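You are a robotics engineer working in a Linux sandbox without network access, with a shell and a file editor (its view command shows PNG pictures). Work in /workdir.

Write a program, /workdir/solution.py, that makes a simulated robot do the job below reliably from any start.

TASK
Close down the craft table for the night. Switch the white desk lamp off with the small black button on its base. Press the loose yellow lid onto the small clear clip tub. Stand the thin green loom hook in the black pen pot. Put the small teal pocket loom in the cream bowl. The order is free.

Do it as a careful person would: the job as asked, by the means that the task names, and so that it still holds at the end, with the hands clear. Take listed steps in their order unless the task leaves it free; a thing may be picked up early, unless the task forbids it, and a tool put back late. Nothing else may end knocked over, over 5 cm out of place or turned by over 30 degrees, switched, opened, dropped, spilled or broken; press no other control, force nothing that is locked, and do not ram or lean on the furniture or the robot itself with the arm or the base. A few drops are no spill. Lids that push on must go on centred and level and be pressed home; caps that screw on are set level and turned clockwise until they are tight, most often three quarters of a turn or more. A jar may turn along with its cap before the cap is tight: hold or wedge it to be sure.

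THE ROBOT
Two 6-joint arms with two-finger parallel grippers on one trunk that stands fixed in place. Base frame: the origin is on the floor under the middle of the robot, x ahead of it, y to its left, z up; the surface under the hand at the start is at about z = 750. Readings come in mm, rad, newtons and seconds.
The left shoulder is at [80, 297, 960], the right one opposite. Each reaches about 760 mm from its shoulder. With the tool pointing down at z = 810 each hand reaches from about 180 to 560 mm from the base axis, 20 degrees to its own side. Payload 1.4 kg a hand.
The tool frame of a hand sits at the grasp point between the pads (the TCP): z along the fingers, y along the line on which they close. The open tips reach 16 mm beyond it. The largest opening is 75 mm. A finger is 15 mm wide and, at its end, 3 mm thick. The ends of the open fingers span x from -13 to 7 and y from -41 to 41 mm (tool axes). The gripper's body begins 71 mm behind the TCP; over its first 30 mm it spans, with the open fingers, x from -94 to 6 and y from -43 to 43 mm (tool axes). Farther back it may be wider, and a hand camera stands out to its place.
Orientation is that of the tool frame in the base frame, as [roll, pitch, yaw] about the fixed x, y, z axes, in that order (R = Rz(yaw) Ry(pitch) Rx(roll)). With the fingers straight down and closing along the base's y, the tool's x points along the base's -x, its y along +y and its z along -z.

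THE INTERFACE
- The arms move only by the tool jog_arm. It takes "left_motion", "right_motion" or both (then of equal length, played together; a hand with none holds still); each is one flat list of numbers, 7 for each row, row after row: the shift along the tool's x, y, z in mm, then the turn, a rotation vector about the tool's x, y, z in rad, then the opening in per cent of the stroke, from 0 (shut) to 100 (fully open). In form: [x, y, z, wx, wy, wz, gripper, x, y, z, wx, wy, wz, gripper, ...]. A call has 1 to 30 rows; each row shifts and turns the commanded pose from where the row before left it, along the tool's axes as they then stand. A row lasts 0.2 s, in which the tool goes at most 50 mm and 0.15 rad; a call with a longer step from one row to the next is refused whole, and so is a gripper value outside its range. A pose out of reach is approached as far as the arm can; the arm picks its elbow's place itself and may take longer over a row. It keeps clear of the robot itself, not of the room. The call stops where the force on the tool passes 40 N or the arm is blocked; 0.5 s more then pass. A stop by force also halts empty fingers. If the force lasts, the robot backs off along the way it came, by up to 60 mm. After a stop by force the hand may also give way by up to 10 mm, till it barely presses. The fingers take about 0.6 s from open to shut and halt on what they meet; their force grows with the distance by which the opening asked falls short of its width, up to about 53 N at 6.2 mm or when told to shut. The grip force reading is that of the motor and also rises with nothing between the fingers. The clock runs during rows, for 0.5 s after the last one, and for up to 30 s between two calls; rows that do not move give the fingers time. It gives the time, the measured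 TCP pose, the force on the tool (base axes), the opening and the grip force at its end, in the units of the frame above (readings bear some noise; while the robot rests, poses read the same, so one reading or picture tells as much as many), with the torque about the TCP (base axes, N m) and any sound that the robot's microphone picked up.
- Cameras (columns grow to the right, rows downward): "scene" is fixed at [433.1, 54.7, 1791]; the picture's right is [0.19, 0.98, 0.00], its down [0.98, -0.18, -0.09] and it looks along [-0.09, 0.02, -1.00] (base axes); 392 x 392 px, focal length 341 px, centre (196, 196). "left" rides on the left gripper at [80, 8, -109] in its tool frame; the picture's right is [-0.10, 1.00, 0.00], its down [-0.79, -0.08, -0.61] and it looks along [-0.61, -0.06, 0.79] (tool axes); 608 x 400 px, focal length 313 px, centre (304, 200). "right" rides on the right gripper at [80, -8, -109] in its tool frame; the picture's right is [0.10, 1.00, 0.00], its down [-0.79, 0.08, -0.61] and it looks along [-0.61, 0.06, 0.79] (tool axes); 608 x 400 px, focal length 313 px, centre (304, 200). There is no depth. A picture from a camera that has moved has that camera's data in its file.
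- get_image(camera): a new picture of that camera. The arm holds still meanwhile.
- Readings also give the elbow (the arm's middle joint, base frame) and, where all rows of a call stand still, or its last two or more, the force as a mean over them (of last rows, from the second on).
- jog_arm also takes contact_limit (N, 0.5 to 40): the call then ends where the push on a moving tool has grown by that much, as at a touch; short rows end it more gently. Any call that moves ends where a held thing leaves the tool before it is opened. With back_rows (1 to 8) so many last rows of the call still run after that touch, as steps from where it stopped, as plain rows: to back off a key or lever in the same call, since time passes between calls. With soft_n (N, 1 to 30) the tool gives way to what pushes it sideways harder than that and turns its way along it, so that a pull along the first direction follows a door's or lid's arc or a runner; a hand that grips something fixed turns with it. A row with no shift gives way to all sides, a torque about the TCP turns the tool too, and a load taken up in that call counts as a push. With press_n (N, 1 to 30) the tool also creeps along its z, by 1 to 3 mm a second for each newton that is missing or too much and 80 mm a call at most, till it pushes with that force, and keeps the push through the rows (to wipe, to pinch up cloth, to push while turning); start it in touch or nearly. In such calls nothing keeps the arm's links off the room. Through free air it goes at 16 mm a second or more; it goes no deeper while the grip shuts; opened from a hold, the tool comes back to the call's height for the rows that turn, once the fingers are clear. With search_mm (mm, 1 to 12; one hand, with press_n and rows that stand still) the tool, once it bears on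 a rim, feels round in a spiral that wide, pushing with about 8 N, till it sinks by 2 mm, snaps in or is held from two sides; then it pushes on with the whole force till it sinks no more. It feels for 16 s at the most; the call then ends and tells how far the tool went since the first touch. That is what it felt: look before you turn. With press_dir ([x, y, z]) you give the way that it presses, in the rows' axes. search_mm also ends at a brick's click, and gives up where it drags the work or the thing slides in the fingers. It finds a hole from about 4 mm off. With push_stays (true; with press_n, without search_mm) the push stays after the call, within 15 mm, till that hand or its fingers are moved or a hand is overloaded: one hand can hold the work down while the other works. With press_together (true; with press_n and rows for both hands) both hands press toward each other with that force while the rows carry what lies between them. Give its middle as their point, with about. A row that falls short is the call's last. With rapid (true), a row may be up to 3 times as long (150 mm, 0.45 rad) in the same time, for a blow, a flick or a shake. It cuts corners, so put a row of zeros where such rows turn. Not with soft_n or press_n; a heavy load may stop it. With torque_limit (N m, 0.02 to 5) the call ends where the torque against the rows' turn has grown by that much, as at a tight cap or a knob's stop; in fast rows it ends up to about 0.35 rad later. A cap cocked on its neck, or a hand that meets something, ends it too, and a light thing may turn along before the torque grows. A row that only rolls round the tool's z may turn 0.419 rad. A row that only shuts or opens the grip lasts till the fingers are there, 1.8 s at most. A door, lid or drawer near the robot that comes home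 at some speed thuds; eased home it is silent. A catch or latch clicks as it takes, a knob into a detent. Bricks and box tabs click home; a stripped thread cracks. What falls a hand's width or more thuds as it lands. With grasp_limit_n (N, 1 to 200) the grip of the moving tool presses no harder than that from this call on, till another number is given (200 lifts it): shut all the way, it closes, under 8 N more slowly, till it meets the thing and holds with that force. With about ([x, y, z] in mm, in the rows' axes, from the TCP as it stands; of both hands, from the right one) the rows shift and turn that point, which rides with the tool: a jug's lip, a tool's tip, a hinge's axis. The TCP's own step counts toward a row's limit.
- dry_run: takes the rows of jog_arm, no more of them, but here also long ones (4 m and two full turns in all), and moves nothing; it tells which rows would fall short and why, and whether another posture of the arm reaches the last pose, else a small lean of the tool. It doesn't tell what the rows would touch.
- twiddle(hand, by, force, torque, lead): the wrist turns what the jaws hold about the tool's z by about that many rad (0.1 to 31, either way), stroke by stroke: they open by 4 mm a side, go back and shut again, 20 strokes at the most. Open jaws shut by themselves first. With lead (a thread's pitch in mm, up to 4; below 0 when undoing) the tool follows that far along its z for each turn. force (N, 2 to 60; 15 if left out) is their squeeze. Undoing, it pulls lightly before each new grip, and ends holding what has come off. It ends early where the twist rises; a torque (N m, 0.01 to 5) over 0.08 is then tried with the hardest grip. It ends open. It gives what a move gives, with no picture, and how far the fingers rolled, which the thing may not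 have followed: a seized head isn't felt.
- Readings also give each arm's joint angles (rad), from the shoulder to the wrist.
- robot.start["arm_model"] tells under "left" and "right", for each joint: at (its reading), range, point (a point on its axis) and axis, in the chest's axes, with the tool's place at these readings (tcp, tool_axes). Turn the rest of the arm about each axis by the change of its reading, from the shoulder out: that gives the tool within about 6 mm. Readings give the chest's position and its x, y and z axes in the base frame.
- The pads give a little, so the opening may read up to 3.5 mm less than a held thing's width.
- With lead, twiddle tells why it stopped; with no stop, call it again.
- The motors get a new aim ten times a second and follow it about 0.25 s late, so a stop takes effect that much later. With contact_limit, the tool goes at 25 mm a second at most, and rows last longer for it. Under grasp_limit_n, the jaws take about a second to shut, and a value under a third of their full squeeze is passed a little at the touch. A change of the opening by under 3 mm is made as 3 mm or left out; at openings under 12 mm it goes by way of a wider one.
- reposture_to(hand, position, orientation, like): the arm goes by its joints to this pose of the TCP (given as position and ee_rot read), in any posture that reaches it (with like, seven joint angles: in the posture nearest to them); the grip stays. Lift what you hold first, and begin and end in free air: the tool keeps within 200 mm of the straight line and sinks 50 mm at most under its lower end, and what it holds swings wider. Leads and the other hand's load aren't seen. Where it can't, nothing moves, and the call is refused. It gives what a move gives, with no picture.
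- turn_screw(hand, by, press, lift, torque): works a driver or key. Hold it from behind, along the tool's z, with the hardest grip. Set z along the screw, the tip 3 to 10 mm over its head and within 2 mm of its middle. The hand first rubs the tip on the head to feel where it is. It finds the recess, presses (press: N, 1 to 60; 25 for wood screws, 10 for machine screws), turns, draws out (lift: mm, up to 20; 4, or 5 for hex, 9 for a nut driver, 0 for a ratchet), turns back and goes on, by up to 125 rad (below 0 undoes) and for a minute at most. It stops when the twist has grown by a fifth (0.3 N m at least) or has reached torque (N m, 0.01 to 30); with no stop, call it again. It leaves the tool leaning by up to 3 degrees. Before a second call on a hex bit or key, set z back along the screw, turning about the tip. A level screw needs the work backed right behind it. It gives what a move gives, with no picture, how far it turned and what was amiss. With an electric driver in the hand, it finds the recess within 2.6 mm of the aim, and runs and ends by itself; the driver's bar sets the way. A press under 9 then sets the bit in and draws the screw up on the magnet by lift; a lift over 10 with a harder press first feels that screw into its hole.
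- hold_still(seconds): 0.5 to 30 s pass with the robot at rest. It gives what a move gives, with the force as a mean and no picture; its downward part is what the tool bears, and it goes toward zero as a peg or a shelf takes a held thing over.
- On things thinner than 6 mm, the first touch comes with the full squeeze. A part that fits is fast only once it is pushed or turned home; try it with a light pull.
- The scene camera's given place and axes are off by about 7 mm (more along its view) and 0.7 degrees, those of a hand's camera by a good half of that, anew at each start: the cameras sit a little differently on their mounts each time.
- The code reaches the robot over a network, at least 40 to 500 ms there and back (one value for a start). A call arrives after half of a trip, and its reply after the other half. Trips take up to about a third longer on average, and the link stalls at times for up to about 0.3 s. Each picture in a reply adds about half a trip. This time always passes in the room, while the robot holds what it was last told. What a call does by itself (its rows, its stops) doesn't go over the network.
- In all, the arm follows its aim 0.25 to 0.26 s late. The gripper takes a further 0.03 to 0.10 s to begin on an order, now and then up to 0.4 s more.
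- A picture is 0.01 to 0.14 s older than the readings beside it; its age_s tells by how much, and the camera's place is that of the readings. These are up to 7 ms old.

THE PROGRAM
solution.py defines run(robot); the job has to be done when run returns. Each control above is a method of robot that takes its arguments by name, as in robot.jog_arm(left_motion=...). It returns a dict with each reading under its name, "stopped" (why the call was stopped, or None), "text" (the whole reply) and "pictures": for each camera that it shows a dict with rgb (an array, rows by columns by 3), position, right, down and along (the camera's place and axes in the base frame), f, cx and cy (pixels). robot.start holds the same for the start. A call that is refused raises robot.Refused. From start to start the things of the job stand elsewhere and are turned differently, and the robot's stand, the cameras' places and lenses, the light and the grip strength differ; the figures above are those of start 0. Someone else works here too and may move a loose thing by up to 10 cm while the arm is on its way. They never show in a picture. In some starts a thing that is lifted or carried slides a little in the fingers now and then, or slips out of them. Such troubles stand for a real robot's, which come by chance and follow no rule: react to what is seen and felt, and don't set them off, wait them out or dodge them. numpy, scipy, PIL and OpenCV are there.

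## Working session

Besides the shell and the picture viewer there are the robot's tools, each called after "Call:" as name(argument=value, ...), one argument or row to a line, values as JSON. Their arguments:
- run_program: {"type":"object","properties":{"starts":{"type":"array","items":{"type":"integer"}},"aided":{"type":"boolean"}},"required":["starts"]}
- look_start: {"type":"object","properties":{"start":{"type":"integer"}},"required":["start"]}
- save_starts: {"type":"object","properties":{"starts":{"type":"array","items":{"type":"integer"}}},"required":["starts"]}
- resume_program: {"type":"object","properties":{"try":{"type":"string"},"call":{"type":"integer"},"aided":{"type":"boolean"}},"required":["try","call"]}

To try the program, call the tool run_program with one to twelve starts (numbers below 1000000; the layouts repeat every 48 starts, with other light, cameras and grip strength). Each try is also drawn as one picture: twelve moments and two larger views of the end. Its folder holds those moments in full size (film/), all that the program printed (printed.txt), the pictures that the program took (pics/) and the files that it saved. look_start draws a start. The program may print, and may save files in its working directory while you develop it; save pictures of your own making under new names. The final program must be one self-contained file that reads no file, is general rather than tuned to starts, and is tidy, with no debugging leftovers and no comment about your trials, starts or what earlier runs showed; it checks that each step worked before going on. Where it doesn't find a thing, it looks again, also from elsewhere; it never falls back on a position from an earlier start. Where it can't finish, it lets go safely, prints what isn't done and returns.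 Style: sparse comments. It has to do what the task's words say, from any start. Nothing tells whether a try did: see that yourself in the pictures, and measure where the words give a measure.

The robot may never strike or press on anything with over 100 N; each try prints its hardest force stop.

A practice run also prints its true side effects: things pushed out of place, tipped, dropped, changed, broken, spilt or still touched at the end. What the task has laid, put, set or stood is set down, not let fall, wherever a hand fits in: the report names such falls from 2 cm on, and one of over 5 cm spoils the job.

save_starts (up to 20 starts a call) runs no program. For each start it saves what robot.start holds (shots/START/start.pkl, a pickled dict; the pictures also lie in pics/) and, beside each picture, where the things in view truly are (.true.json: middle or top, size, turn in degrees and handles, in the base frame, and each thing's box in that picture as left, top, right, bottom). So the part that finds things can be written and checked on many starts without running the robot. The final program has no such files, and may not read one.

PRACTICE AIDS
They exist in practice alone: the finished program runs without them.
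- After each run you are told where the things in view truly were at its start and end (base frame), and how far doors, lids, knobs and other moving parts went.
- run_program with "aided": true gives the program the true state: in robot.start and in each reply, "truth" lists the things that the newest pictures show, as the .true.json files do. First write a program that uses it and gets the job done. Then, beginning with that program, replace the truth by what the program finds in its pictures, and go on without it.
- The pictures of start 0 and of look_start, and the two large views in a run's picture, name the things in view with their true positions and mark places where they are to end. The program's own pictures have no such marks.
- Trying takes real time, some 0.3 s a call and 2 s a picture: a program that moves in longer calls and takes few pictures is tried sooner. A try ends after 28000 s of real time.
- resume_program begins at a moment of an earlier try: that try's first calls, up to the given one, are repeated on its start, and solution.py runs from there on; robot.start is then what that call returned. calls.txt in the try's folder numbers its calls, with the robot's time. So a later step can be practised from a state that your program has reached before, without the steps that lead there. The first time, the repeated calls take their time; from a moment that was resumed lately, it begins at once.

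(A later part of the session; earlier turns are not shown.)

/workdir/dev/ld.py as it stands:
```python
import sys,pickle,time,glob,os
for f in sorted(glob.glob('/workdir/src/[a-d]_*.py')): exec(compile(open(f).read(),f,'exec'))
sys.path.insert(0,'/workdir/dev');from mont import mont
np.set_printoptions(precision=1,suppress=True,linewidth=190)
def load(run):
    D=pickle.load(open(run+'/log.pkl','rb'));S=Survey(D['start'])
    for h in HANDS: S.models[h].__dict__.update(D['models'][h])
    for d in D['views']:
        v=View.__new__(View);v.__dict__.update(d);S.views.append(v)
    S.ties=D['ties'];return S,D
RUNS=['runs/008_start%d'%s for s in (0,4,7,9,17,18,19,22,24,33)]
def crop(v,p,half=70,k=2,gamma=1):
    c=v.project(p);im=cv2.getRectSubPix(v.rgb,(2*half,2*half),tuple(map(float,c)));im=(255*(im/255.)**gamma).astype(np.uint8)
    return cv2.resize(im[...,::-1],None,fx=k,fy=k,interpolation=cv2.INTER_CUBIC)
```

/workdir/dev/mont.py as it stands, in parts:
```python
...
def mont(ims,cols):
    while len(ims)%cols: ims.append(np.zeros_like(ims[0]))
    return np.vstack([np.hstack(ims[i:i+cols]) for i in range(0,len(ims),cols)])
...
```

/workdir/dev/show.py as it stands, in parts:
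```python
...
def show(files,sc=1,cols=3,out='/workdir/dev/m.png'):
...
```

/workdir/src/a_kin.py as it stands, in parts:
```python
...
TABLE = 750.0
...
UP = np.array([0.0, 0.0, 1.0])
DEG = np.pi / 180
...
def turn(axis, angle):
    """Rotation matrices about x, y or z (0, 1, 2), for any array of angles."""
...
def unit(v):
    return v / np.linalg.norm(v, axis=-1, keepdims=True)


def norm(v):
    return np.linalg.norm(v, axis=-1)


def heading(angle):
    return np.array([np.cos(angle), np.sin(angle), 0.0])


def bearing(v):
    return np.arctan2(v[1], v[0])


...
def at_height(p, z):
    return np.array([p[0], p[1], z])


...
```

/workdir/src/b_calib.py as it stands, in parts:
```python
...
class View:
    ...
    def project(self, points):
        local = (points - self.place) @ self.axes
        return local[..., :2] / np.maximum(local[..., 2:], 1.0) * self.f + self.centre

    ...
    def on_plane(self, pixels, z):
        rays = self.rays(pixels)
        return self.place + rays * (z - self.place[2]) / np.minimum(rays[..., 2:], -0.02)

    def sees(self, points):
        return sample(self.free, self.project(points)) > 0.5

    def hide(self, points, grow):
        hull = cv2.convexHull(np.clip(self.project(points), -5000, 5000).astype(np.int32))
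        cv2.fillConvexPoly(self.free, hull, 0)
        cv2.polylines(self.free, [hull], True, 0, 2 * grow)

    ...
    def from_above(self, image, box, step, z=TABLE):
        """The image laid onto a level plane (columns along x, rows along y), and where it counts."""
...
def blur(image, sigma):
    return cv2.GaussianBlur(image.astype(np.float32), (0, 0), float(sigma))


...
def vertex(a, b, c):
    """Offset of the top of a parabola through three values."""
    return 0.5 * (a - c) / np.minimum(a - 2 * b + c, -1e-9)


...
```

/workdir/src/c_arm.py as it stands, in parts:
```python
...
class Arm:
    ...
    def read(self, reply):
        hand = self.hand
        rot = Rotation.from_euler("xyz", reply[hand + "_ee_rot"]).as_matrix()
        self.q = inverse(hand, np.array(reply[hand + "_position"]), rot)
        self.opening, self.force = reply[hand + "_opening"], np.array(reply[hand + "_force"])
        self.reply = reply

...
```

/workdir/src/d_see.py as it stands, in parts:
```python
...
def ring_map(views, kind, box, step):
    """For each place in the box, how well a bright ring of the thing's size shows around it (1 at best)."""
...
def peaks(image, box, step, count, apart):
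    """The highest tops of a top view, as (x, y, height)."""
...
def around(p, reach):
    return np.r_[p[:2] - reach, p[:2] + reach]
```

View /workdir/start0/pics/000_scene.png

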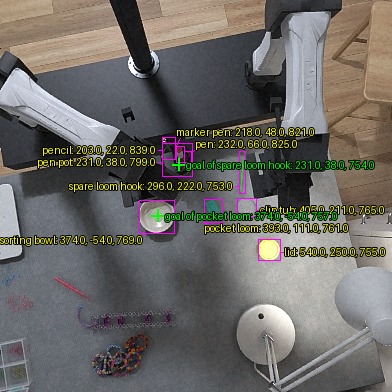

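```bash
cd /workdir; export OPENBLAS_NUM_THREADS=1; python dev/tab.py | head -36; cat dev/mont.py dev/show.py; ls runs/008_start0 runs/008_start0/film
```

```text
 0  720  183 772| 405  211 765| 540  250 755| 296  222 753  163| 231   38 799| 393  111 761 -169| 374  -54 769| 6
 1  720  133 772| 432  327 765| 540  200 755| 244  306 753 -166| 358  -38 799| 369   69 761  -33| 336 -151 769| 6
 2  770  133 772| 477  178 765| 590  200 755| 355  303 753  -95| 341   30 799| 358  128 761  -53| 382 -152 769|band drawer 6
 3  720   34 772| 330  194 765|              -| 206   19 753   91| 326   14 799| 458   22 761   -9| 249 -147 769|C-clip 6
 4  768  392 772| 551  231 765| 594  311 755| 308  131 753  169| 537 -105 799| 623  165 761 -132|              -| 6
 5  720  134 772| 461   95 765| 540  200 755| 251  245 753   74| 297  -16 799| 371  126 761  -58| 363 -209 769| 6
 6  720   83 772| 350  110 765|              -| 240  103 753   51| 226  -80 799| 485   19 761  -46|              -|C-clip 5
 7  745 -344 772| 658  -60 765|              -| 450  -30 753  -36| 255 -108 799| 542 -155 761   88| 396  -91 769|band drawer peg loom 6
 8  770 -117 772| 505  114 765| 590  -50 755| 329  -16 753    4| 256 -162 799| 441 -195 761 -116| 364 -438 769|band drawer 6
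 9  670  134 772| 294  331 765|              -| 242  212 753 -162|              -| 339   63 761   82|              -|C-clip 6
10  720  134 772| 477  306 765| 540  200 755| 272  263 753  139| 344   92 799| 468   72 761   87| 404 -154 769|desk lamp 6
11  720  133 772| 447  286 765| 540  200 755| 269  200 753  161| 262   77 799| 441   89 761  141| 340 -189 769|desk lamp 6
12  720   83 772| 417  111 765| 540  150 755| 369  189 753  179| 291   60 799| 384   34 761  177| 413 -107 769| 6
13  720   83 772| 435  146 765| 540  150 755| 234  129 753 -118| 245 -121 799| 374   31 761  173| 465 -170 769| 6
14  720   83 772| 384  131 765| 540  150 755| 236  131 753 -120| 214 -101 799| 457   51 761 -177| 351 -212 769|C-clip 5
15  670   83 772| 376  134 765|              -| 227  279 753  -11| 256  -20 799| 394   38 761 -143|              -|C-clip 6
16  670  133 772| 400  348 765|              -| 284  254 753 -157| 250   71 799| 351   64 761 -128|              -|loom hook loose blue loom band 6
17  768  391 772| 402  273 765|              -| 401  149 753  -30|              -| 713   67 761  160|              -|C-clip 5
18  639 -450 772| 407 -233 765|              -| 479  -21 753   91| 322 -164 799| 381 -347 761 -141| 206 -470 769|C-clip peg loom 6
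19  770  -17 772| 471   21 765| 590   50 755| 315  170 753   -1| 240  -72 799| 375 -166 761   83| 362 -341 769| 6
20  720  134 772| 353  263 765|              -| 238  254 753  141| 277    6 799| 409   35 761 -112|              -|C-clip 6
21  770  133 772| 467  204 765| 590  200 755| 395  311 753   40| 252   98 799| 527   54 761   96| 398 -140 769| 6
22  720  133 772| 358  313 765|              -| 313  196 753 -108| 221    2 799| 423  142 761  114| 464 -135 769|C-clip 5
23  720  133 772| 424  226 765| 540  200 755| 234  318 753   15| 276   93 799| 389  112 761  146| 350  -93 769| 6
24  720  183 772| 401  374 765|              -| 219  363 753  -18| 258  157 799| 430  186 761  -21|              -|kitchen scale loose blue loom band loom hook 6
25  770  134 772| 362  253 765|              -| 418   77 753  143| 254   -6 799| 508   83 761   99| 346 -171 769|C-clip 6
26  720  133 772| 372  270 765| 540  200 755| 325  154 753  117| 217   80 799| 444  132 761   67| 232  -95 769| 6
27  770  184 772| 488  369 765| 590  250 755| 286  207 753  -76| 276    3 799| 396   26 761  138| 377 -137 769| 6
28  720  133 772| 466  347 765| 540  200 755| 244  260 753   66| 219  -40 799| 384  106 761  -39| 411 -117 769|desk lamp 6
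29  770  133 772| 483  356 765| 590  200 755| 315  185 753  143| 279  -36 799| 431  129 761 -112| 390 -200 769| 6
30  720  134 772| 468  314 765| 540  200 755| 239  208 753 -148| 286   75 799| 340  -40 761   31|              -|kitchen scale loose blue loom band 6
31  768  392 772| 382  325 765|              -| 401   94 753   78| 479  -21 799| 623  155 761  101|              -|box lid gift box top right chest drawer 6
32  720  133 772| 406  270 765|              -| 328  185 753 -159| 229   57 799| 483  131 761    0|              -|kitchen scale loose blue loom band 6
33               -| 657   22 765|              -| 457  171 753  -99| 344   37 799| 575 -122 761 -141|              -|loom hook blue band on the pegs unfinished fishtail bracelet pink band woven into the fishtail 6
34  720  133 772| 444  248 765| 540  200 755| 334  274 753   98| 306  119 799| 429  -39 761  113| 306 -160 769| 6
35               -| 618  130 765|              -| 474  267 753 -125| 415   26 799| 532  -46 761  -97|              -|loom hook blue band on the pegs unfinished fishtail bracelet pink band woven into the fishtail 6
import pickle,sys,numpy as np,cv2
def mont(ims,cols):
    while len(ims)%cols: ims.append(np.zeros_like(ims[0]))
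    return np.vstack([np.hstack(ims[i:i+cols]) for i in range(0,len(ims),cols)])
if __name__=='__main__':
    cam=sys.argv[1]; a,b=int(sys.argv[2]),int(sys.argv[3]); sc=float(sys.argv[4]); cols=int(sys.argv[5])
    ims=[]
    for s in range(a,b):
        d=pickle.load(open(f'shots/{s}/start.pkl','rb'))
        im=cv2.resize(d['pictures'][cam]['rgb'][:,:,::-1].copy(),None,fx=sc,fy=sc,interpolation=cv2.INTER_CUBIC)
        cv2.putText(im,str(s),(5,20),0,0.7,(0,0,255),2)
        ims.append(im)
    cv2.imwrite('dev/m.png',mont(ims,cols))
import sys,cv2,glob,numpy as np
sys.path.insert(0,'/workdir/dev')
from mont import mont
def show(files,sc=1,cols=3,out='/workdir/dev/m.png'):
    ims=[]
    for f in files:
        im=cv2.imread(f)
        if im.shape[:2]!=(400,608):
            c=np.zeros((400,608,3),np.uint8); k=min(400/im.shape[0],608/im.shape[1]); im=cv2.resize(im,None,fx=k,fy=k,interpolation=cv2.INTER_AREA); c[:im.shape[0],:im.shape[1]]=im[:400,:608]; im=c
        im=cv2.resize(im,None,fx=sc,fy=sc,interpolation=cv2.INTER_AREA if sc<1 else cv2.INTER_CUBIC)
        cv2.putText(im,f.split('/')[-1][:-4],(3,14),0,0.5,(0,255,255),1); ims.append(im)
    cv2.imwrite(out,mont(ims,cols))
if __name__=='__main__':
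    show(sys.argv[3:],float(sys.argv[1]),int(sys.argv[2]))
runs/008_start0:
calls.txt
film
film.png
log.pkl
pics
printed.txt
solution.py

runs/008_start0/film:
00_0s.png
01_13s.png
02_20s.png
03_33s.png
04_48s.png
05_75s.png
06_81s.png
07_96s.png
08_109s.png
09_126s.png
10_137s.png
11_148s.pngException ignored on flushing sys.stdout:
BrokenPipeError: [Errno 32] Broken pipe
```

```bash
cd /workdir; export OPENBLAS_NUM_THREADS=1; cat > dev/v1.py <<'EOF'
exec(open('dev/ld.py').read())
ims=[]
for r in RUNS[:8]:
    S,D=load(r)
    c=np.array(D['T']['pen pot']['centre'],float)
    for v in [v for v in S.views if v.tag=='pot'][:3]:
        ims.append(crop(v,at_height(c,850),110,1.15,0.7))
cv2.imwrite('dev/m.png',mont(ims,6))
EOF
python dev/v1.py
```

```text
(no output)
```

View /workdir/dev/m.png

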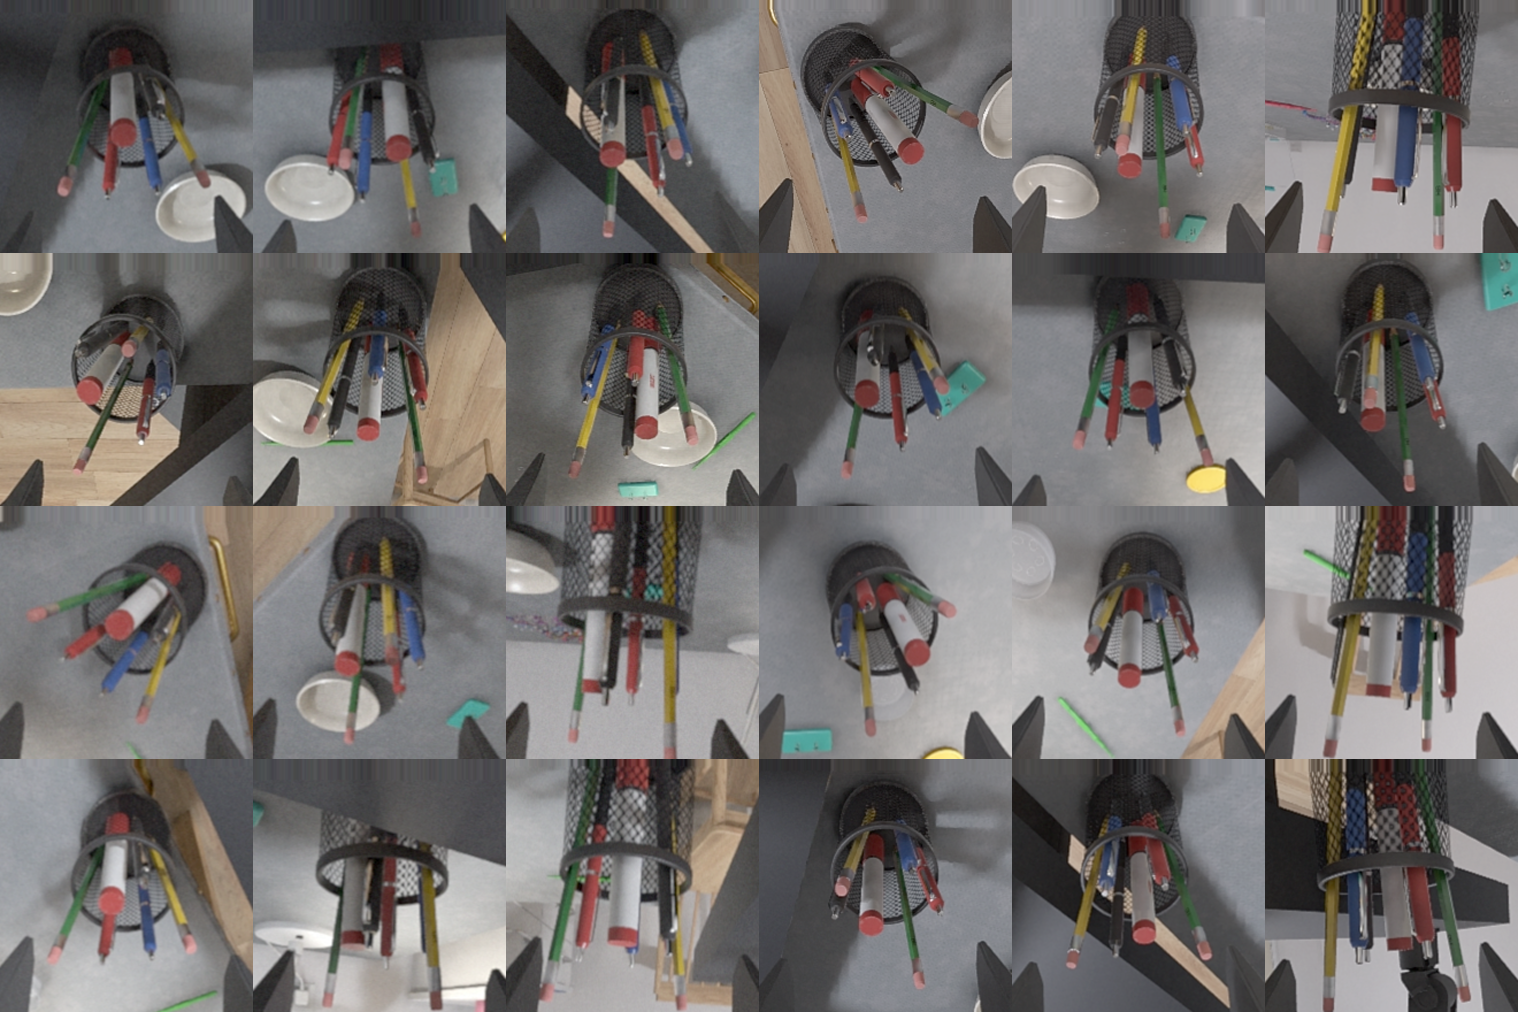

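```bash
cd /workdir; export OPENBLAS_NUM_THREADS=1; cat > dev/v2.py <<'EOF'
exec(open('dev/ld.py').read())
def reddish(view):
    r,g,b=np.moveaxis(blur(view.rgb,0.6),2,0)
    return np.clip(((r-g-1.5*np.abs(g-b))/(r+15)-0.05)/0.1,0,1)
def darkish(view):
    gray=view.rgb.mean(axis=2)
    return np.clip(1.6-2*gray/np.median(gray[view.free>0]),0,1).astype(np.float32)
def mean_map(views,feature,box,step,z):
    total,weight=0,0
    for v in views:
        flat,valid,depth=v.from_above(feature(v),box,step,z)
        valid=valid&(depth<600)
        total,weight=total+flat*valid,weight+valid
    return total/(weight+0.7)
ims=[]
for r in RUNS:
    S,D=load(r);V=S.views[:16]
    c=np.array(D['T']['pen pot']['centre'],float)
    if r==RUNS[0]: print(D['pens'],D['T']['pen pot'])
    m=blur(mean_map(V,reddish,TABLE_BOX,2,887),2);d=blur(mean_map(V,darkish,TABLE_BOX,2,800),8)
    P=peaks(m*d,TABLE_BOX,2,3,45)
    print(r,' '.join('%.2f(%.0f)'%(p[2],norm(p[:2]-c[:2])) for p in P), '|',' '.join('%.2f(%.0f)'%(p[2],norm(p[:2]-c[:2])) for p in peaks(m,TABLE_BOX,2,3,45)))
    for W in V,[v for v in S.views if v.tag=='pot']:
        b=around(c,70)
        ims.append((255*np.dstack([mean_map(W,darkish,b,.7,847),mean_map(W,reddish,b,.7,921),mean_map(W,reddish,b,.7,887)])).astype(np.uint8))
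cv2.imwrite('dev/m.png',mont(ims,6))
EOF
python dev/v2.py
```

```text
[{'name': 'pencil', 'centre': [203.0, 22.0, 839.0], 'size': [172.0, 8.0, 8.0], 'yaw': 31.0, 'tilt': 83, 'foot_top_z': [753.0, 925.0]}, {'name': 'pencil', 'centre': [259.0, 54.0, 839.0], 'size': [172.0, 8.0, 8.0], 'yaw': -150.0, 'tilt': 96, 'foot_top_z': [753.0, 925.0]}, {'name': 'pen', 'centre': [232.0, 9.0, 825.0], 'size': [142.0, 12.0, 10.0], 'yaw': 89.0, 'tilt': 83, 'foot_top_z': [753.0, 896.0]}, {'name': 'pen', 'centre': [255.0, 23.0, 825.0], 'size': [142.0, 12.0, 10.0], 'yaw': 151.0, 'tilt': 97, 'foot_top_z': [753.0, 896.0]}, {'name': 'pen', 'centre': [232.0, 66.0, 825.0], 'size': [142.0, 12.0, 10.0], 'yaw': -95.0, 'tilt': 91, 'foot_top_z': [753.0, 896.0]}, {'name': 'marker pen', 'centre': [218.0, 48.0, 821.0], 'size': [135.0, 20.0, 18.0], 'yaw': 75.0, 'tilt': 90, 'foot_top_z': [754.0, 889.0]}] {'name': 'pen pot', 'centre': [231.0, 38.0, 799.0], 'size': [80.0, 80.0, 98.0], 'yaw': -31.0, 'tilt': 0, 'foot_top_z': [750.0, 848.0]}
runs/008_start0 0.60(15) 0.33(34) 0.16(59) | 0.89(15) 0.51(35) 0.40(389)
runs/008_start4 0.60(3) 0.38(47) 0.14(53) | 0.88(6) 0.51(48) 0.39(141)
runs/008_start7 0.46(18) 0.24(33) 0.13(158) | 0.91(19) 0.46(33) 0.40(406)
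runs/008_start9 0.58(17) 0.24(32) 0.12(80) | 0.88(17) 0.73(651) 0.72(618)
runs/008_start17 0.58(21) 0.31(27) 0.07(44) | 0.88(22) 0.56(28) 0.32(159)
runs/008_start18 0.47(14) 0.22(40) 0.17(172) | 0.87(16) 0.58(568) 0.56(557)
runs/008_start19 0.49(13) 0.25(683) 0.24(868) | 0.89(13) 0.73(682) 0.68(712)
runs/008_start22 0.57(14) 0.23(33) 0.15(115) | 0.88(14) 0.81(692) 0.78(746)
runs/008_start24 0.47(18) 0.22(31) 0.11(54) | 0.86(19) 0.59(554) 0.50(33)
runs/008_start33 0.47(12) 0.19(34) 0.13(307) | 0.90(12) 0.54(579) 0.50(35)
```

View /workdir/dev/m.png

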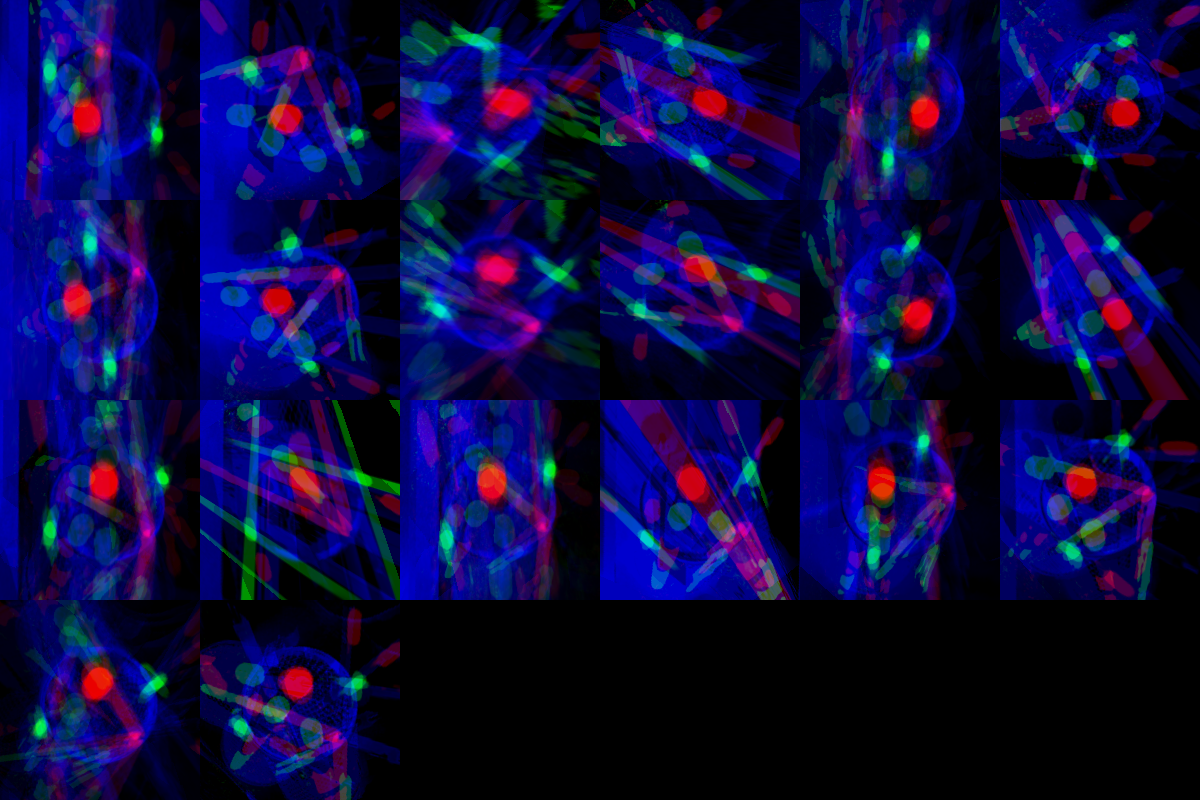

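```bash
cd /workdir; export OPENBLAS_NUM_THREADS=1; cat > dev/v3.py <<'EOF'
exec(open('dev/ld.py').read())
ims=[]
L=[load(r) for r in RUNS]
for S,D in L[:6]:
    for tag,n,h,z in (('tub','clip tub',60,775),('lamp','desk lamp switch',120,770)):
        c=np.array(D['T'][n]['centre'],float)
        for v in [v for v in S.views if v.tag==tag][:2]:
            ims.append(cv2.resize(crop(v,at_height(c,z),h,2,1),(250,250),interpolation=cv2.INTER_AREA))
cv2.imwrite('dev/m.png',mont(ims,6))
for kind,n,rs,zs in (('tub','clip tub',np.arange(27.4,29.7,.5),(777,778,779,780)),('bowl','sorting bowl',np.arange(48.5,52.6,1),(784,785.5,787))):
  for z in zs:
    o='%s z %.1f '%(kind,z)
    for r in rs:
        RIMS[kind]=(r,z);sc=[];df=[]
        for S,D in L:
            c=np.array(D['T'][n]['centre'],float);b=around(c,r+22)
            P=[peaks(ring_map([v],kind,b,.5),b,.5,1,10)[0] for v in S.views if v.tag==kind]
            sc+=[p[2] for p in P];df.append(norm(P[0][:2]-P[1][:2]))
        o+=' | %.1f: %.2f %.2f'%(r,np.median(sc),np.median(df))
    print(o)
EOF
python dev/v3.py
```

```text
tub z 777.0  | 27.4: 0.18 40.30 | 27.9: 0.21 47.73 | 28.4: 0.41 1.93 | 28.9: 0.58 1.95 | 29.4: 0.31 2.35
tub z 778.0  | 27.4: 0.18 51.76 | 27.9: 0.22 45.71 | 28.4: 0.51 0.94 | 28.9: 0.52 1.04 | 29.4: 0.19 56.69
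tub z 779.0  | 27.4: 0.18 33.15 | 27.9: 0.36 0.41 | 28.4: 0.59 0.16 | 28.9: 0.38 0.18 | 29.4: 0.18 52.78
tub z 780.0  | 27.4: 0.21 28.62 | 27.9: 0.50 1.41 | 28.4: 0.56 1.05 | 28.9: 0.21 41.03 | 29.4: 0.17 49.64
bowl z 784.0  | 48.5: 0.32 5.35 | 49.5: 0.41 2.35 | 50.5: 0.65 2.14 | 51.5: 0.74 1.54 | 52.5: 0.25 23.55
bowl z 785.5  | 48.5: 0.34 5.18 | 49.5: 0.53 1.00 | 50.5: 0.73 0.68 | 51.5: 0.69 0.49 | 52.5: 0.20 25.60
bowl z 787.0  | 48.5: 0.36 2.25 | 49.5: 0.61 0.45 | 50.5: 0.75 0.96 | 51.5: 0.49 0.87 | 52.5: 0.21 24.62
```

View /workdir/dev/m.png

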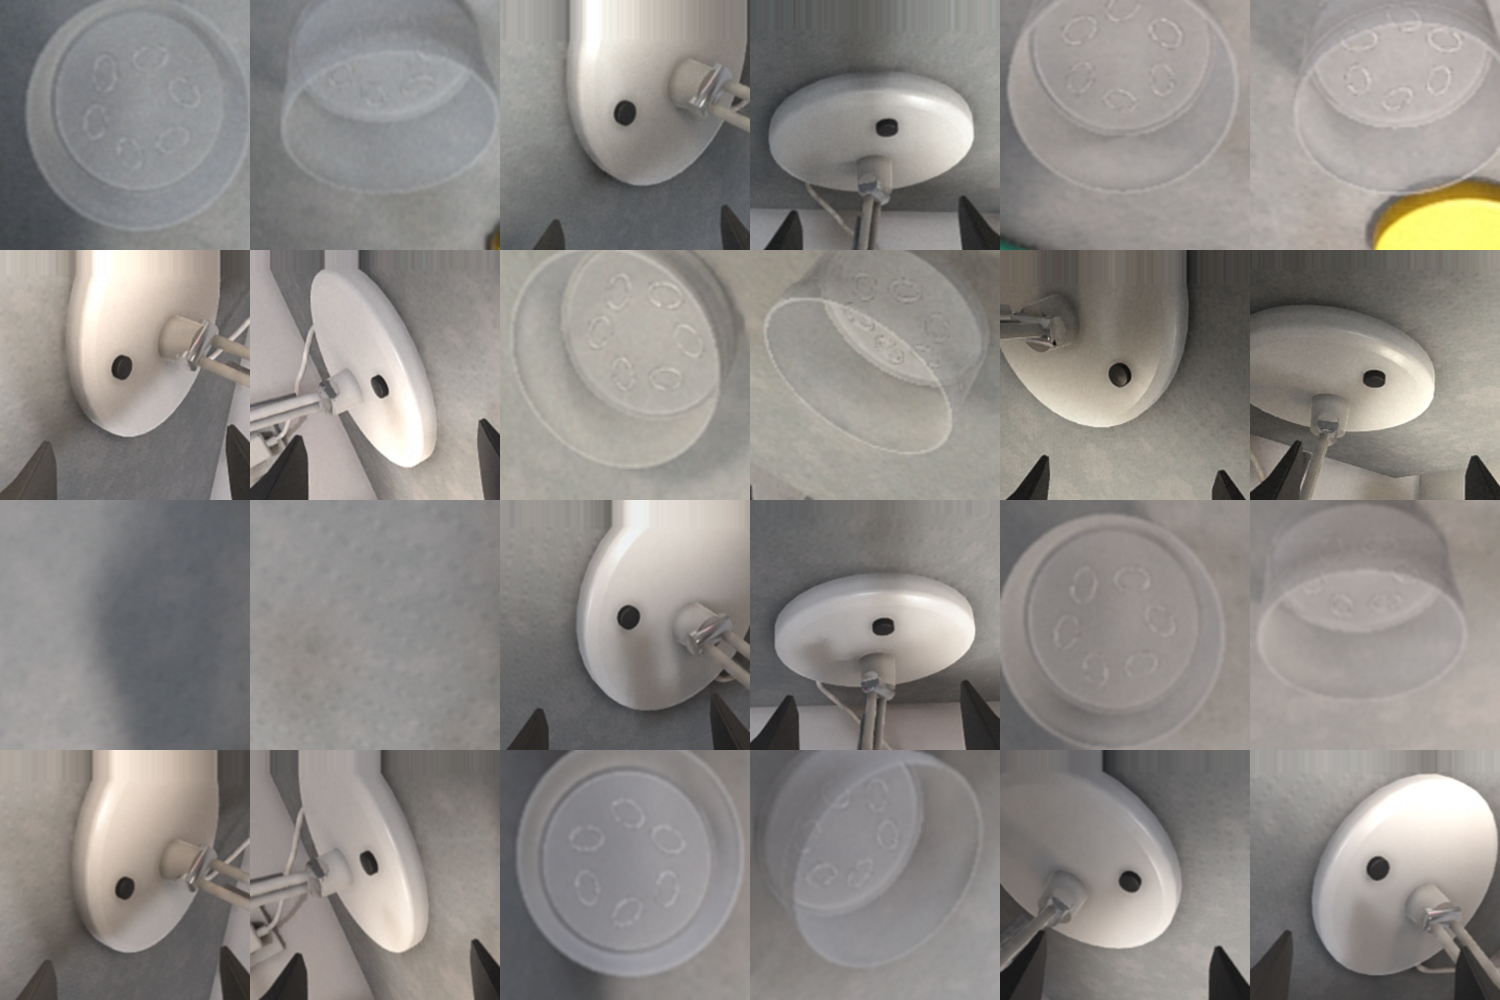

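```bash
cd /workdir; export OPENBLAS_NUM_THREADS=1; cat > src/d_see.py <<'EOF'

# ---------------------------------------------------------------- finding things

HUES = {"lid": (19, 36), "loom": (74, 96), "hook": (46, 68)}
# Round things: radius and height of the bright line at the rim, and how well it must show.
RIMS = {"tub": (28.4, 779.0, 0.33), "bowl": (50.7, 786.0, 0.42), "lamp": (82.0, 765.0, 0.2)}
TABLE_BOX = np.array([100.0, -640, 960, 600])
HOOK_LENGTH, HOOK_RADIUS = 128.0, 3.3
BUTTON_TOP, BUTTON_OUT = 775.0, 53.5
POT_FLOOR, MARKER_TOP, PENCIL_TOP, PENCILS_APART = 754.0, 889.0, 925.0, 84.0


def circle(radius, z, count=48):
    angles = np.linspace(0, 2 * np.pi, count, endpoint=False)
    return np.c_[radius * np.cos(angles), radius * np.sin(angles), np.full(count, z)]


SHAPES = {"lid": np.r_[circle(32.8, 0), circle(32.8, 7.5), circle(31.3, 9.5)],
          "loom": np.concatenate([circle(r, z, 8) + [x, y, 0] for x in (-28, 28) for y in (-14, 14)
                                  for r, z in ((1.5, 0), (3, 2), (3, 7), (1.5, 9))]),
          "button": np.r_[circle(7.0, -5, 20), circle(7.0, -0.7, 20), circle(6.2, 0, 20)]}


def hued(view, kind):
    """Saturation wherever the picture has a thing's hue."""
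    hue, saturation, value = cv2.split(cv2.cvtColor(cv2.GaussianBlur(view.rgb, (0, 0), 0.6), cv2.COLOR_RGB2HSV))
    return saturation * ((hue >= HUES[kind][0]) & (hue <= HUES[kind][1]) & (value > 25) & (view.free > 0))


def reddish(view):
    r, g, b = np.moveaxis(blur(view.rgb, 0.6), 2, 0)
    return np.clip(10 * (r - g - 1.5 * np.abs(g - b)) / (r + 15) - 0.5, 0, 1)


def darkish(view):
    gray = view.rgb.mean(axis=2)
    return np.clip(1.6 - 2 * gray / np.median(gray[view.free > 0]), 0, 1)


def gaudy(view):
    return np.ptp(view.rgb, axis=2) > 0.3 * view.rgb.max(axis=2) + 8


def coloured(view, kind):
    """Masks of the patches that have a thing's colour, largest first."""
    saturation = hued(view, kind)
    count, labels, stats, _ = cv2.connectedComponentsWithStats((saturation > 50).astype(np.uint8))
    for label in 1 + np.argsort(-stats[1:, 4])[:5]:
        patch = labels == label
        level = np.percentile(saturation[patch], 70)
        if stats[label, 4] >= 30 and level > 68:
            yield patch & (saturation > 0.5 * level)


def uncut(view, width):
    return cv2.erode(view.free, np.ones((width, width), np.uint8), borderValue=0, borderType=cv2.BORDER_CONSTANT) > 0


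def rim_points(view, patch):
    """The patch's outline, less the parts where something cuts it off."""
    hull = cv2.convexHull(np.argwhere(patch)[:, ::-1].astype(np.int32))
    outline = max(cv2.findContours(patch.astype(np.uint8), cv2.RETR_EXTERNAL, cv2.CHAIN_APPROX_NONE)[0], key=len)[:, 0]
    outline = outline[uncut(view, 5)[outline[:, 1], outline[:, 0]]].astype(float)
    return outline[beyond(outline, hull[:, 0].astype(float)) > -2.5] if len(hull) > 2 else outline[:0]


def beyond(pixels, corners):
    """How far each pixel lies outside the convex hull of corners."""
    hull = corners[cv2.convexHull(corners.astype(np.float32), returnPoints=False)[:, 0]]
    normals = unit((np.roll(hull, -1, axis=0) - hull) @ [[0, -1], [1, 0]] + 1e-12)
    return (pixels @ normals.T - (hull * normals).sum(axis=1)).max(axis=1)


def fit_outline(view, patch, shape, guess, spread):
    """The parameters at which the solid shape(parameters) looks like the patch, with a weight; or None."""
    points = rim_points(view, patch)
    if len(points) < 20:
        return None

    def misfit(x):
        return np.r_[beyond(points, view.project(shape(guess + x[1:] * spread))) - 0.2 * x[0], x]

    fit = least_squares(misfit, np.zeros(len(guess) + 1), loss="soft_l1", f_scale=0.7, max_nfev=30)
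    found = guess + fit.x[1:] * spread
    hull = cv2.convexHull(np.round(np.clip(view.project(shape(found)), -3000, 3000)).astype(np.int32))
    seen = cv2.fillConvexPoly(np.zeros_like(view.free), hull, 1) & view.free > 0
    area = max(cv2.contourArea(hull), 1)
    share, overlap = seen.sum() / area, (seen & patch).sum() / (seen | patch).sum()
    error = np.percentile(np.abs(fit.fun[:len(points)]), 70)
    good = overlap > 0.7 and share > 0.3 and error < 0.6 + 0.012 * np.sqrt(area) and abs(fit.x[0]) < 8
    return (found, min(share, 1) ** 3 * area) if good else None


def spot_flat(view, kind, z=TABLE):
    """Sightings (x, y, heading, weight) of the lid or the loom lying at height z."""
    for patch in coloured(view, kind):
        spots = view.on_plane(np.argwhere(patch)[:, ::-1], z + 6)[:, :2]
        (x, y), (a, b), angle = cv2.minAreaRect(spots.astype(np.float32))
        if not 25 < max(a, b) < 110 or min(a, b) < 15:
            continue
        angle = angle * DEG + (a < b) * np.pi / 2
        fits = [fit_outline(view, patch, lambda p: SHAPES[kind] @ turn(2, p[2]).T + [p[0], p[1], z],
                            np.array([x, y, angle + extra]), np.array([30, 30, 1.0 * (kind == "loom")]))
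                for extra in ([0, np.pi / 2] if kind == "loom" and max(a, b) < 58 else [0])]
        yield from ([*fit[0], fit[1]] for fit in fits if fit)


def rods(view, origin, normal):
    """Green rods as they would lie in a plane: their two ends, the thick one first, and which are cut off."""
    clear, chroma = uncut(view, 7), np.ptp(view.rgb, axis=2) / (view.rgb.max(axis=2) + 10.0)
    for patch in coloured(view, "hook"):
        rays = view.rays(np.argwhere(patch)[:, ::-1])
        if np.abs(unit(rays) @ normal).min() < 0.25:
            continue
        points = view.place + rays * ((origin - view.place) @ normal / (rays @ normal))[:, None]
        weight = chroma[patch] * norm(points - view.place) ** 2
        middle = np.average(points, axis=0, weights=weight)
        axes = np.linalg.svd((points - middle) * np.sqrt(weight)[:, None], full_matrices=False)[2]
        along, across = axes[:2] @ (points - middle).T
        low, high = along.min(), along.max()
        if 35 < high - low < HOOK_LENGTH + 12 and 0.9 < across.std() < 4.5:
            thick_first = weight[along < low + 0.2 * (high - low)].sum() > weight[along > high - 0.2 * (high - low)].sum()
            cut = np.array([not clear[patch][end].all() for end in (along < low + 4, along > high - 4)])
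            order = [0, 1] if thick_first else [1, 0]
            yield (middle + np.outer([low, high], axes[0]))[order], cut[order]


def spot_hook(view, near=None):
    """Sightings (x, y, heading, weight) of the hook's butt; its last known pose helps where only a part shows."""
    for ends, cut in rods(view, (TABLE + HOOK_RADIUS) * UP, UP):
        length = norm(ends[1] - ends[0])
        if cut.any() or length < HOOK_LENGTH - 28:
            if near is None:
                continue
            if (ends[1] - ends[0]) @ heading(near[2]) < 0:
                ends, cut = ends[::-1], cut[::-1]
            if cut[0] or norm(ends[0, :2] - near[:2]) > 10 or unit(ends[1] - ends[0]) @ heading(near[2]) < 0.98:
                continue
        yield [*ends[0, :2], bearing(ends[1] - ends[0]), (length * view.f / norm(ends[0] - view.place)) ** 2]


def consensus(sightings, period):
    """The mean of the best attested group of sightings, as (x, y, heading)."""
    if not sightings:
        return None
    sightings = np.array(sightings)
    close = cdist(sightings[:, :2], sightings[:, :2]) < 12
    group = sightings[close[(close @ sightings[:, 3] ** 0.25).argmax()]]
    mean = np.sum(group[:, 3] * np.exp(2j * np.pi * group[:, 2] / period))
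    return np.r_[np.average(group[:, :2], axis=0, weights=group[:, 3]), np.angle(mean) * period / (2 * np.pi)]


def correlate(image, kernel):
    return cv2.filter2D(image.astype(np.float32), -1, kernel.astype(np.float32), borderType=cv2.BORDER_CONSTANT)


def mean_map(views, feature, box, step, z):
    """Top view of a feature of the pictures, averaged over those that see each place."""
    total, weight = 0, 0
    for view in views:
        flat, valid, depth = view.from_above(feature(view).astype(np.float32), box, step, z)
        valid &= depth < 600
        total, weight = total + flat * valid, weight + valid
    return total / (weight + 0.3)


def ring_map(views, kind, box, step):
    """For each place in the box, how well a bright ring of the thing's size shows around it (1 at best)."""
    radius, z, _ = RIMS[kind]
    span = np.arange(-int(radius / step) - 4, int(radius / step) + 5)
    x, y = np.meshgrid(span, span)
    band = np.exp(-0.5 * ((np.hypot(x, y) - radius / step) / 0.8) ** 2)
    band, double = band / band.sum(), 2 * np.arctan2(y, x)
    total, weight = 0, 0
    for view in views:
        width = np.clip((view.place[2] - z) / view.f * 1.1, 0.7 * step, 3)
        flat, valid, depth = view.from_above(np.log(blur(view.rgb.mean(axis=2), 0.5) + 15), box, step, z)
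        flat = blur(flat, width / step)
        xx, xy, yy = (cv2.Sobel(flat, -1, i, 2 - i) * (width / step) ** 2 / 4 for i in (2, 1, 0))
        valid = cv2.erode((valid & (depth < 620)).astype(np.uint8), np.ones((5, 5), np.uint8))
        strength = valid / (np.sqrt(xx ** 2 + 2 * xy ** 2 + yy ** 2) + 0.004)
        score = -(correlate(0.25 * (xx + yy) * strength, band)
                  + correlate(0.75 * (xx - yy) * strength, band * np.cos(double))
                  + correlate(1.5 * xy * strength, band * np.sin(double)))
        trust = (300 / np.maximum(depth, 150)) ** 2
        total, weight = total + trust * score, weight + trust * correlate(valid, band)
    return total / (weight + 0.35) * np.clip(1 - 2 * blur(mean_map(views, gaudy, box, step, z), 10 / step), 0, 1) ** (kind == "tub")


def peaks(image, box, step, count, apart):
    """The highest tops of a top view, as (x, y, height)."""
    rest, found = image[1:-1, 1:-1].copy(), []
    for _ in range(count):
        j, i = np.array(np.unravel_index(rest.argmax(), rest.shape)) + 1
        shift = np.clip([vertex(*image[j, i - 1:i + 2]), vertex(*image[j - 1:j + 2, i])], -1, 1)
        found.append(np.r_[box[:2] + step * (shift + [i, j]), image[j, i]])
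        cv2.circle(rest, (int(i - 1), int(j - 1)), int(apart / step), -9, -1)
    return found


def around(p, reach):
    return np.r_[p[:2] - reach, p[:2] + reach]


def measure_ring(views, kind, near):
    box, step = around(near, RIMS[kind][0] + 40), RIMS[kind][0] / 56
    x, y, score = peaks(ring_map(views, kind, box, step), box, step, 1, 5)[0]
    return np.array([x, y, 0.0]) if score > RIMS[kind][2] else None


def measure_pot(views, near):
    """The pot's middle, the red cap of its marker and the erasers of its two pencils, as x, y in a row."""
    box = around(near, 85)
    cap = peaks(blur(mean_map(views, reddish, box, 1, MARKER_TOP - 2), 5), box, 1, 1, 5)[0]
    tips = peaks(blur(mean_map(views, reddish, box, 1, PENCIL_TOP - 4), 2.5), box, 1, 12, 10)
    score, a, b = max(((a[2] * b[2] * np.exp(-((norm(a[:2] - b[:2]) - PENCILS_APART) / 14) ** 2
                                              - ((norm((a + b)[:2] / 2 - cap[:2]) - 16) / 12) ** 2), a, b)
                       for a, b in itertools.combinations(tips, 2)), key=lambda pair: pair[0])
    return np.r_[(a + b)[:2] / 2, cap[:2], a[:2], b[:2]] if cap[2] > 0.5 and score > 0.15 else None


def dark_spot(view):
    gray = blur(view.rgb.mean(axis=2), 0.6)
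    return np.clip(2 - 3 * gray / (cv2.morphologyEx(gray, cv2.MORPH_CLOSE, np.ones((45, 45), np.uint8)) + 1), 0, 1)


def measure_lamp(views, near):
    """The button's place and the heading from it to the middle of the lamp's base."""
    base = measure_ring(views, "lamp", near)
    if base is None:
        return None
    box = around(base, 70)
    spots = blur(mean_map(views, dark_spot, box, 1, BUTTON_TOP - 2), 4)
    spots = spots - blur(spots, 10)
    spots[np.abs(np.hypot(*(np.indices(spots.shape) - 70)) - BUTTON_OUT) > 9] = 0
    button = peaks(spots, box, 1, 1, 5)[0]
    return np.r_[button[:2], bearing(base - button)] if button[2] > 0.15 else None


def measure_button(view, near):
    count, labels, stats, centres = cv2.connectedComponentsWithStats(((dark_spot(view) > 0.5) & (view.free > 0)).astype(np.uint8))
    spots = view.on_plane(centres, BUTTON_TOP - 2)[:, :2]
    for label in np.flatnonzero((norm(spots - near[:2]) < 25) & (stats[:, 4] > 40) & (stats[:, 4] < 2500)):
        fit = fit_outline(view, labels == label, lambda p: SHAPES["button"] + [*p, BUTTON_TOP], spots[label], np.full(2, 20))
        if fit:
            return np.r_[fit[0], near[2]]
    return None


def measure(views, kind, near, known=None):
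    """A thing's pose from pictures of the place near, or None."""
    if kind == "hook":
        return consensus([seen for view in views for seen in spot_hook(view, known)], 2 * np.pi)
    if kind in HUES:
        return consensus([seen for view in views for seen in spot_flat(view, kind)], np.pi)
    if kind == "pot":
        return measure_pot(views, near)
    return measure_lamp(views, near) if kind == "lamp" else measure_ring(views, kind, near)


def middle(kind, pose):
    return pose[:2] + {"hook": HOOK_LENGTH / 2, "lamp": BUTTON_OUT}.get(kind, 0) * heading(pose[2])[:2]


def hints(views, kind, box=TABLE_BOX):
    """Places where a thing may be, the likeliest first."""
    step, first = 1.5, []
    if kind in HUES:
        pose = measure(views, kind, None)
        first = [] if pose is None else [middle(kind, pose)]
        image, least = blur(mean_map(views, lambda view: hued(view, kind) > 80, box, step, TABLE + 6), 12), 0.03
    elif kind == "pot":
        image = blur(mean_map(views, reddish, box, step, MARKER_TOP - 2), 3) * blur(mean_map(views, darkish, box, step, 800), 10)
        least = 0.15
    else:
        image, least = ring_map(views, kind, box, step), 0.45 * RIMS[kind][2]
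    return first + [top[:2] for top in peaks(image, box, step, 3, 50) if top[2] > least]
EOF
cat > dev/p3.py <<'EOF'
exec(open('dev/ld.py').read())
N={'lid':'lid','loom':'pocket loom','hook':'spare loom hook','tub':'clip tub','bowl':'sorting bowl','pot':'pen pot','lamp':'desk lamp switch'}
for r in RUNS:
    S,D=load(r);V=S.views[:16];o=r[-7:];t=time.time()
    for k in 'pot','lamp','bowl','tub','lid','loom','hook':
        c=np.array(D['T'][N[k]]['centre'][:2]);H=hints(V,k)
        W=[v for v in S.views if v.tag==k]
        a=measure(V,k,H[0]);b=measure(W[:2 if k=='pot' else 1],k,H[0])
        if k=='pot':
            for v in S.views: v.hide(np.r_[circle(45,750,12),circle(52,925,12)]+at_height(a,0),2) if v.tag!='pot' and v.sees(at_height(a,850)[None])[0] else 0
        f=lambda p:'None' if p is None else '%.0f'%norm((p[:2] if k=='lamp' else middle(k,p))-c)
        o+=' | %s %s:%s,%s'%(k,[int(norm(h-c)) for h in H[:2]],f(a),f(b))
        if k=='pot': o+=' d%.0f m%.0f'%(norm(a[4:6]-a[6:]),norm(a[:2]-a[2:4]))+(' %.1f'%norm(a[:2]-b[:2]) if b is not None else '')
        if k=='lamp':
            B=[measure_button(v,a) for v in W];o+=' %s %.0f'%([None if x is None else (x-a)[:2].round(1).tolist() for x in B],np.degrees(a[2]))
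    print(o,'%.1fs'%(time.time()-t))
EOF
python dev/p3.py
```

```text
_start0 | pot [14, 36]:3,2 d87 m15 0.4 | lamp [54, 822]:9,9 [[1.6, 0.7], [0.7, -0.3]] 6 | bowl [4]:5,5 | tub [4, 652]:4,4 | lid [5, 4]:6,5 | loom [3, 3]:4,4 | hook [2, 18]:3,None 17.9s
_start4 | pot [3, 47]:7,9 d86 m13 1.6 | lamp [49, 589]:11,10 [[1.4, -0.1], [0.5, -2.1]] 49 | bowl [7]:8,8 | tub [8, 404]:9,9 | lid [8, 10]:8,9 | loom [8, 10]:9,9 | hook [9, 2]:10,None 14.3s
_start7 | pot [18, 33]:4,4 d87 m16 0.6 | lamp [55, 817]:0,4 [[2.4, -0.8], [1.2, -0.3]] -41 | bowl [3]:3,4 | tub [5, 387]:5,4 | lid [4, 1]:4,3 | loom [3, 1]:3,4 | hook [4, 19]:4,None 14.9s
_start9 | pot [16, 33]:3,3 d86 m16 0.5 | lamp [54, 825]:6,6 [[1.0, 0.5], [-0.1, 0.1]] 5 | bowl [3, 348]:4,4 | tub [3, 864]:4,73 | lid [5, 5]:6,4 | loom [3, 1]:4,4 | hook [3, 16]:3,None 18.2s
start17 | pot [20, 29]:6,6 d87 m16 0.1 | lamp [51, 630]:9,9 [[2.3, 0.6], [2.3, -0.7]] 48 | bowl [7]:8,7 | tub [5, 272]:6,5 | lid [8, 7]:8,8 | loom [8, 7]:8,7 | hook [4, 14]:5,None 17.2s
start18 | pot [13, 172]:2,3 d86 m16 0.6 | lamp [51, 460]:6,5 [[1.0, -0.6], [1.6, -0.3]] -40 | bowl [1]:2,3 | tub [4, 302]:4,4 | lid [4, 5]:5,5 | loom [2, 4]:2,2 | hook [5, 8]:6,5 17.4s
start19 | pot [12, 734]:5,5 d87 m16 0.6 | lamp [57, 732]:6,5 [[1.3, -0.7], [1.2, 0.4]] 5 | bowl [5, 204]:6,6 | tub [5, 352]:6,5 | lid [6, 4]:6,5 | loom [5, 5]:6,6 | hook [4, 8]:5,4 16.0s
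start22 | pot [14, 34]:3,3 d86 m16 0.3 | lamp [52, 824]:7,8 [[1.3, 1.0], [0.2, 0.3]] 6 | bowl [4, 463]:4,4 | tub [4, 844]:5,5 | lid [5, 6]:6,5 | loom [4, 6]:5,5 | hook [4, 13]:5,4 16.3s
start24 | pot [18, 34]:2,5 d87 m16 2.9 | lamp [52, 837]:9,8 [[1.2, 1.3], [0.4, 0.5]] 4 | bowl [6, 312]:7,7 | tub [5, 276]:5,5 | lid [6, 6]:6,7 | loom [4, 6]:5,5 | hook [6, 54]:None,3 17.1s
start33 | pot [11, 307]:4,4 d87 m16 0.4 | lamp [50, 991]:7,7 [[2.3, 0.3], [1.6, -0.3]] -40 | bowl [4]:4,5 | tub [5, 515]:6,6 | lid [6, 6]:6,7 | loom [5, 5]:5,5 | hook [4, 16]:4,4 16.5s
```

```bash
cd /workdir; ls -la src; sed -i 's/889.0, 925.0, 84.0/889.0, 925.0, 86.0/' src/d_see.py; grep -n PENCILS_APART src/d_see.py | head -2; cat dev/x3.py | head -40; head -30 runs/008_start0/calls.txt | cut -c1-200; cat runs/008_start0/printed.txt
```

```text
total 56
drwxr-xr-x 2 agent agent  4096 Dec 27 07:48 .
drwxr-xr-x 8 agent agent  4096 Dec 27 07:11 ..
-rw-r--r-- 1 agent agent  4047 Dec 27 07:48 a_kin.py
-rw-r--r-- 1 agent agent 16324 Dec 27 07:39 b_calib.py
-rw-r--r-- 1 agent agent 11785 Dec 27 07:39 c_arm.py
-rw-r--r-- 1 agent agent 13719 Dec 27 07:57 d_see.py
10:POT_FLOOR, MARKER_TOP, PENCIL_TOP, PENCILS_APART = 754.0, 889.0, 925.0, 86.0
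216:    score, a, b = max(((a[2] * b[2] * np.exp(-((norm(a[:2] - b[:2]) - PENCILS_APART) / 14) ** 2

import pickle
np.set_printoptions(precision=1, suppress=True, linewidth=200)
LOG=[]
_send=Arm.send
def send(self,orders,**o):
    prev=self.order
    ok=_send(self,orders,**o);r=self.reply
    LOG.append(dict(kind='move',h=self.hand,q=self.q,prev=prev,order=orders[-1],sense=self.sense,opt=o,tag=TAG[0],r={k:v for k,v in r.items() if k!='truth'}))
    extra=[l for l in r['text'].split('\n') if l and not l.startswith(('left_','right_','time_s','chest')) and 'joints allow' not in l]
    if extra or r['stopped']: print('   >>',r['stopped'],extra)
    return ok
Arm.send=send;TAG=['']
def go(a,q):
    assert in_range(q,0.01),q
    a.free_run(a.paced(np.linspace(a.q,q,25),36))
def shot(S,a):
    pic=a.robot.get_image(camera=a.hand)['pictures'][a.hand]
    v=View(pic,a.hand,a.q,a.sense);v.place,v.axes=a.model.camera(a.q,a.sense)
    for part in a.outline(): v.hide(part,5)
    S.add(v);v.tag=TAG[0];return v
def pose(h,p,yaw,tilt,roll=0): return inverse(h,np.array(p,float),aim(yaw*DEG,tilt*DEG,roll*DEG))
def run(robot):
    LOG.append(robot.start);S=Survey(robot.start)
    try: body(robot,S)
    finally: pickle.dump((LOG,S.ties,[v.__dict__ for v in S.views],{h:m.__dict__ for h,m in S.models.items()}),open('log.pkl','wb'))
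1 1.8 s jog_arm
2 4.5 s jog_arm
3 4.7 s get_image
4 6.3 s jog_arm
5 6.5 s get_image
6 9.5 s jog_arm
7 9.6 s get_image
8 13.2 s jog_arm
9 13.3 s get_image
10 16.5 s jog_arm
11 16.7 s get_image
12 20.1 s jog_arm
13 20.3 s get_image
14 24.6 s jog_arm
15 24.7 s get_image
16 27.4 s jog_arm
17 27.6 s get_image
18 31.8 s jog_arm
19 33.5 s jog_arm
20 33.6 s get_image
21 36.9 s jog_arm
22 37.0 s get_image
23 40.8 s jog_arm
24 41.0 s get_image
25 44.4 s jog_arm
26 44.6 s get_image
27 48.1 s jog_arm
28 48.3 s get_image
29 52.8 s jog_arm
30 53.0 s get_image
ties [12, 13, 6, 7, 8, 8, 12, 12, 10, 9, 7, 7, 8, 11, 11, 11] [2, 2]
ties [9, 9, 7, 8, 7, 10, 7, 7, 9, 8, 6, 7, 5, 7, 4]
```

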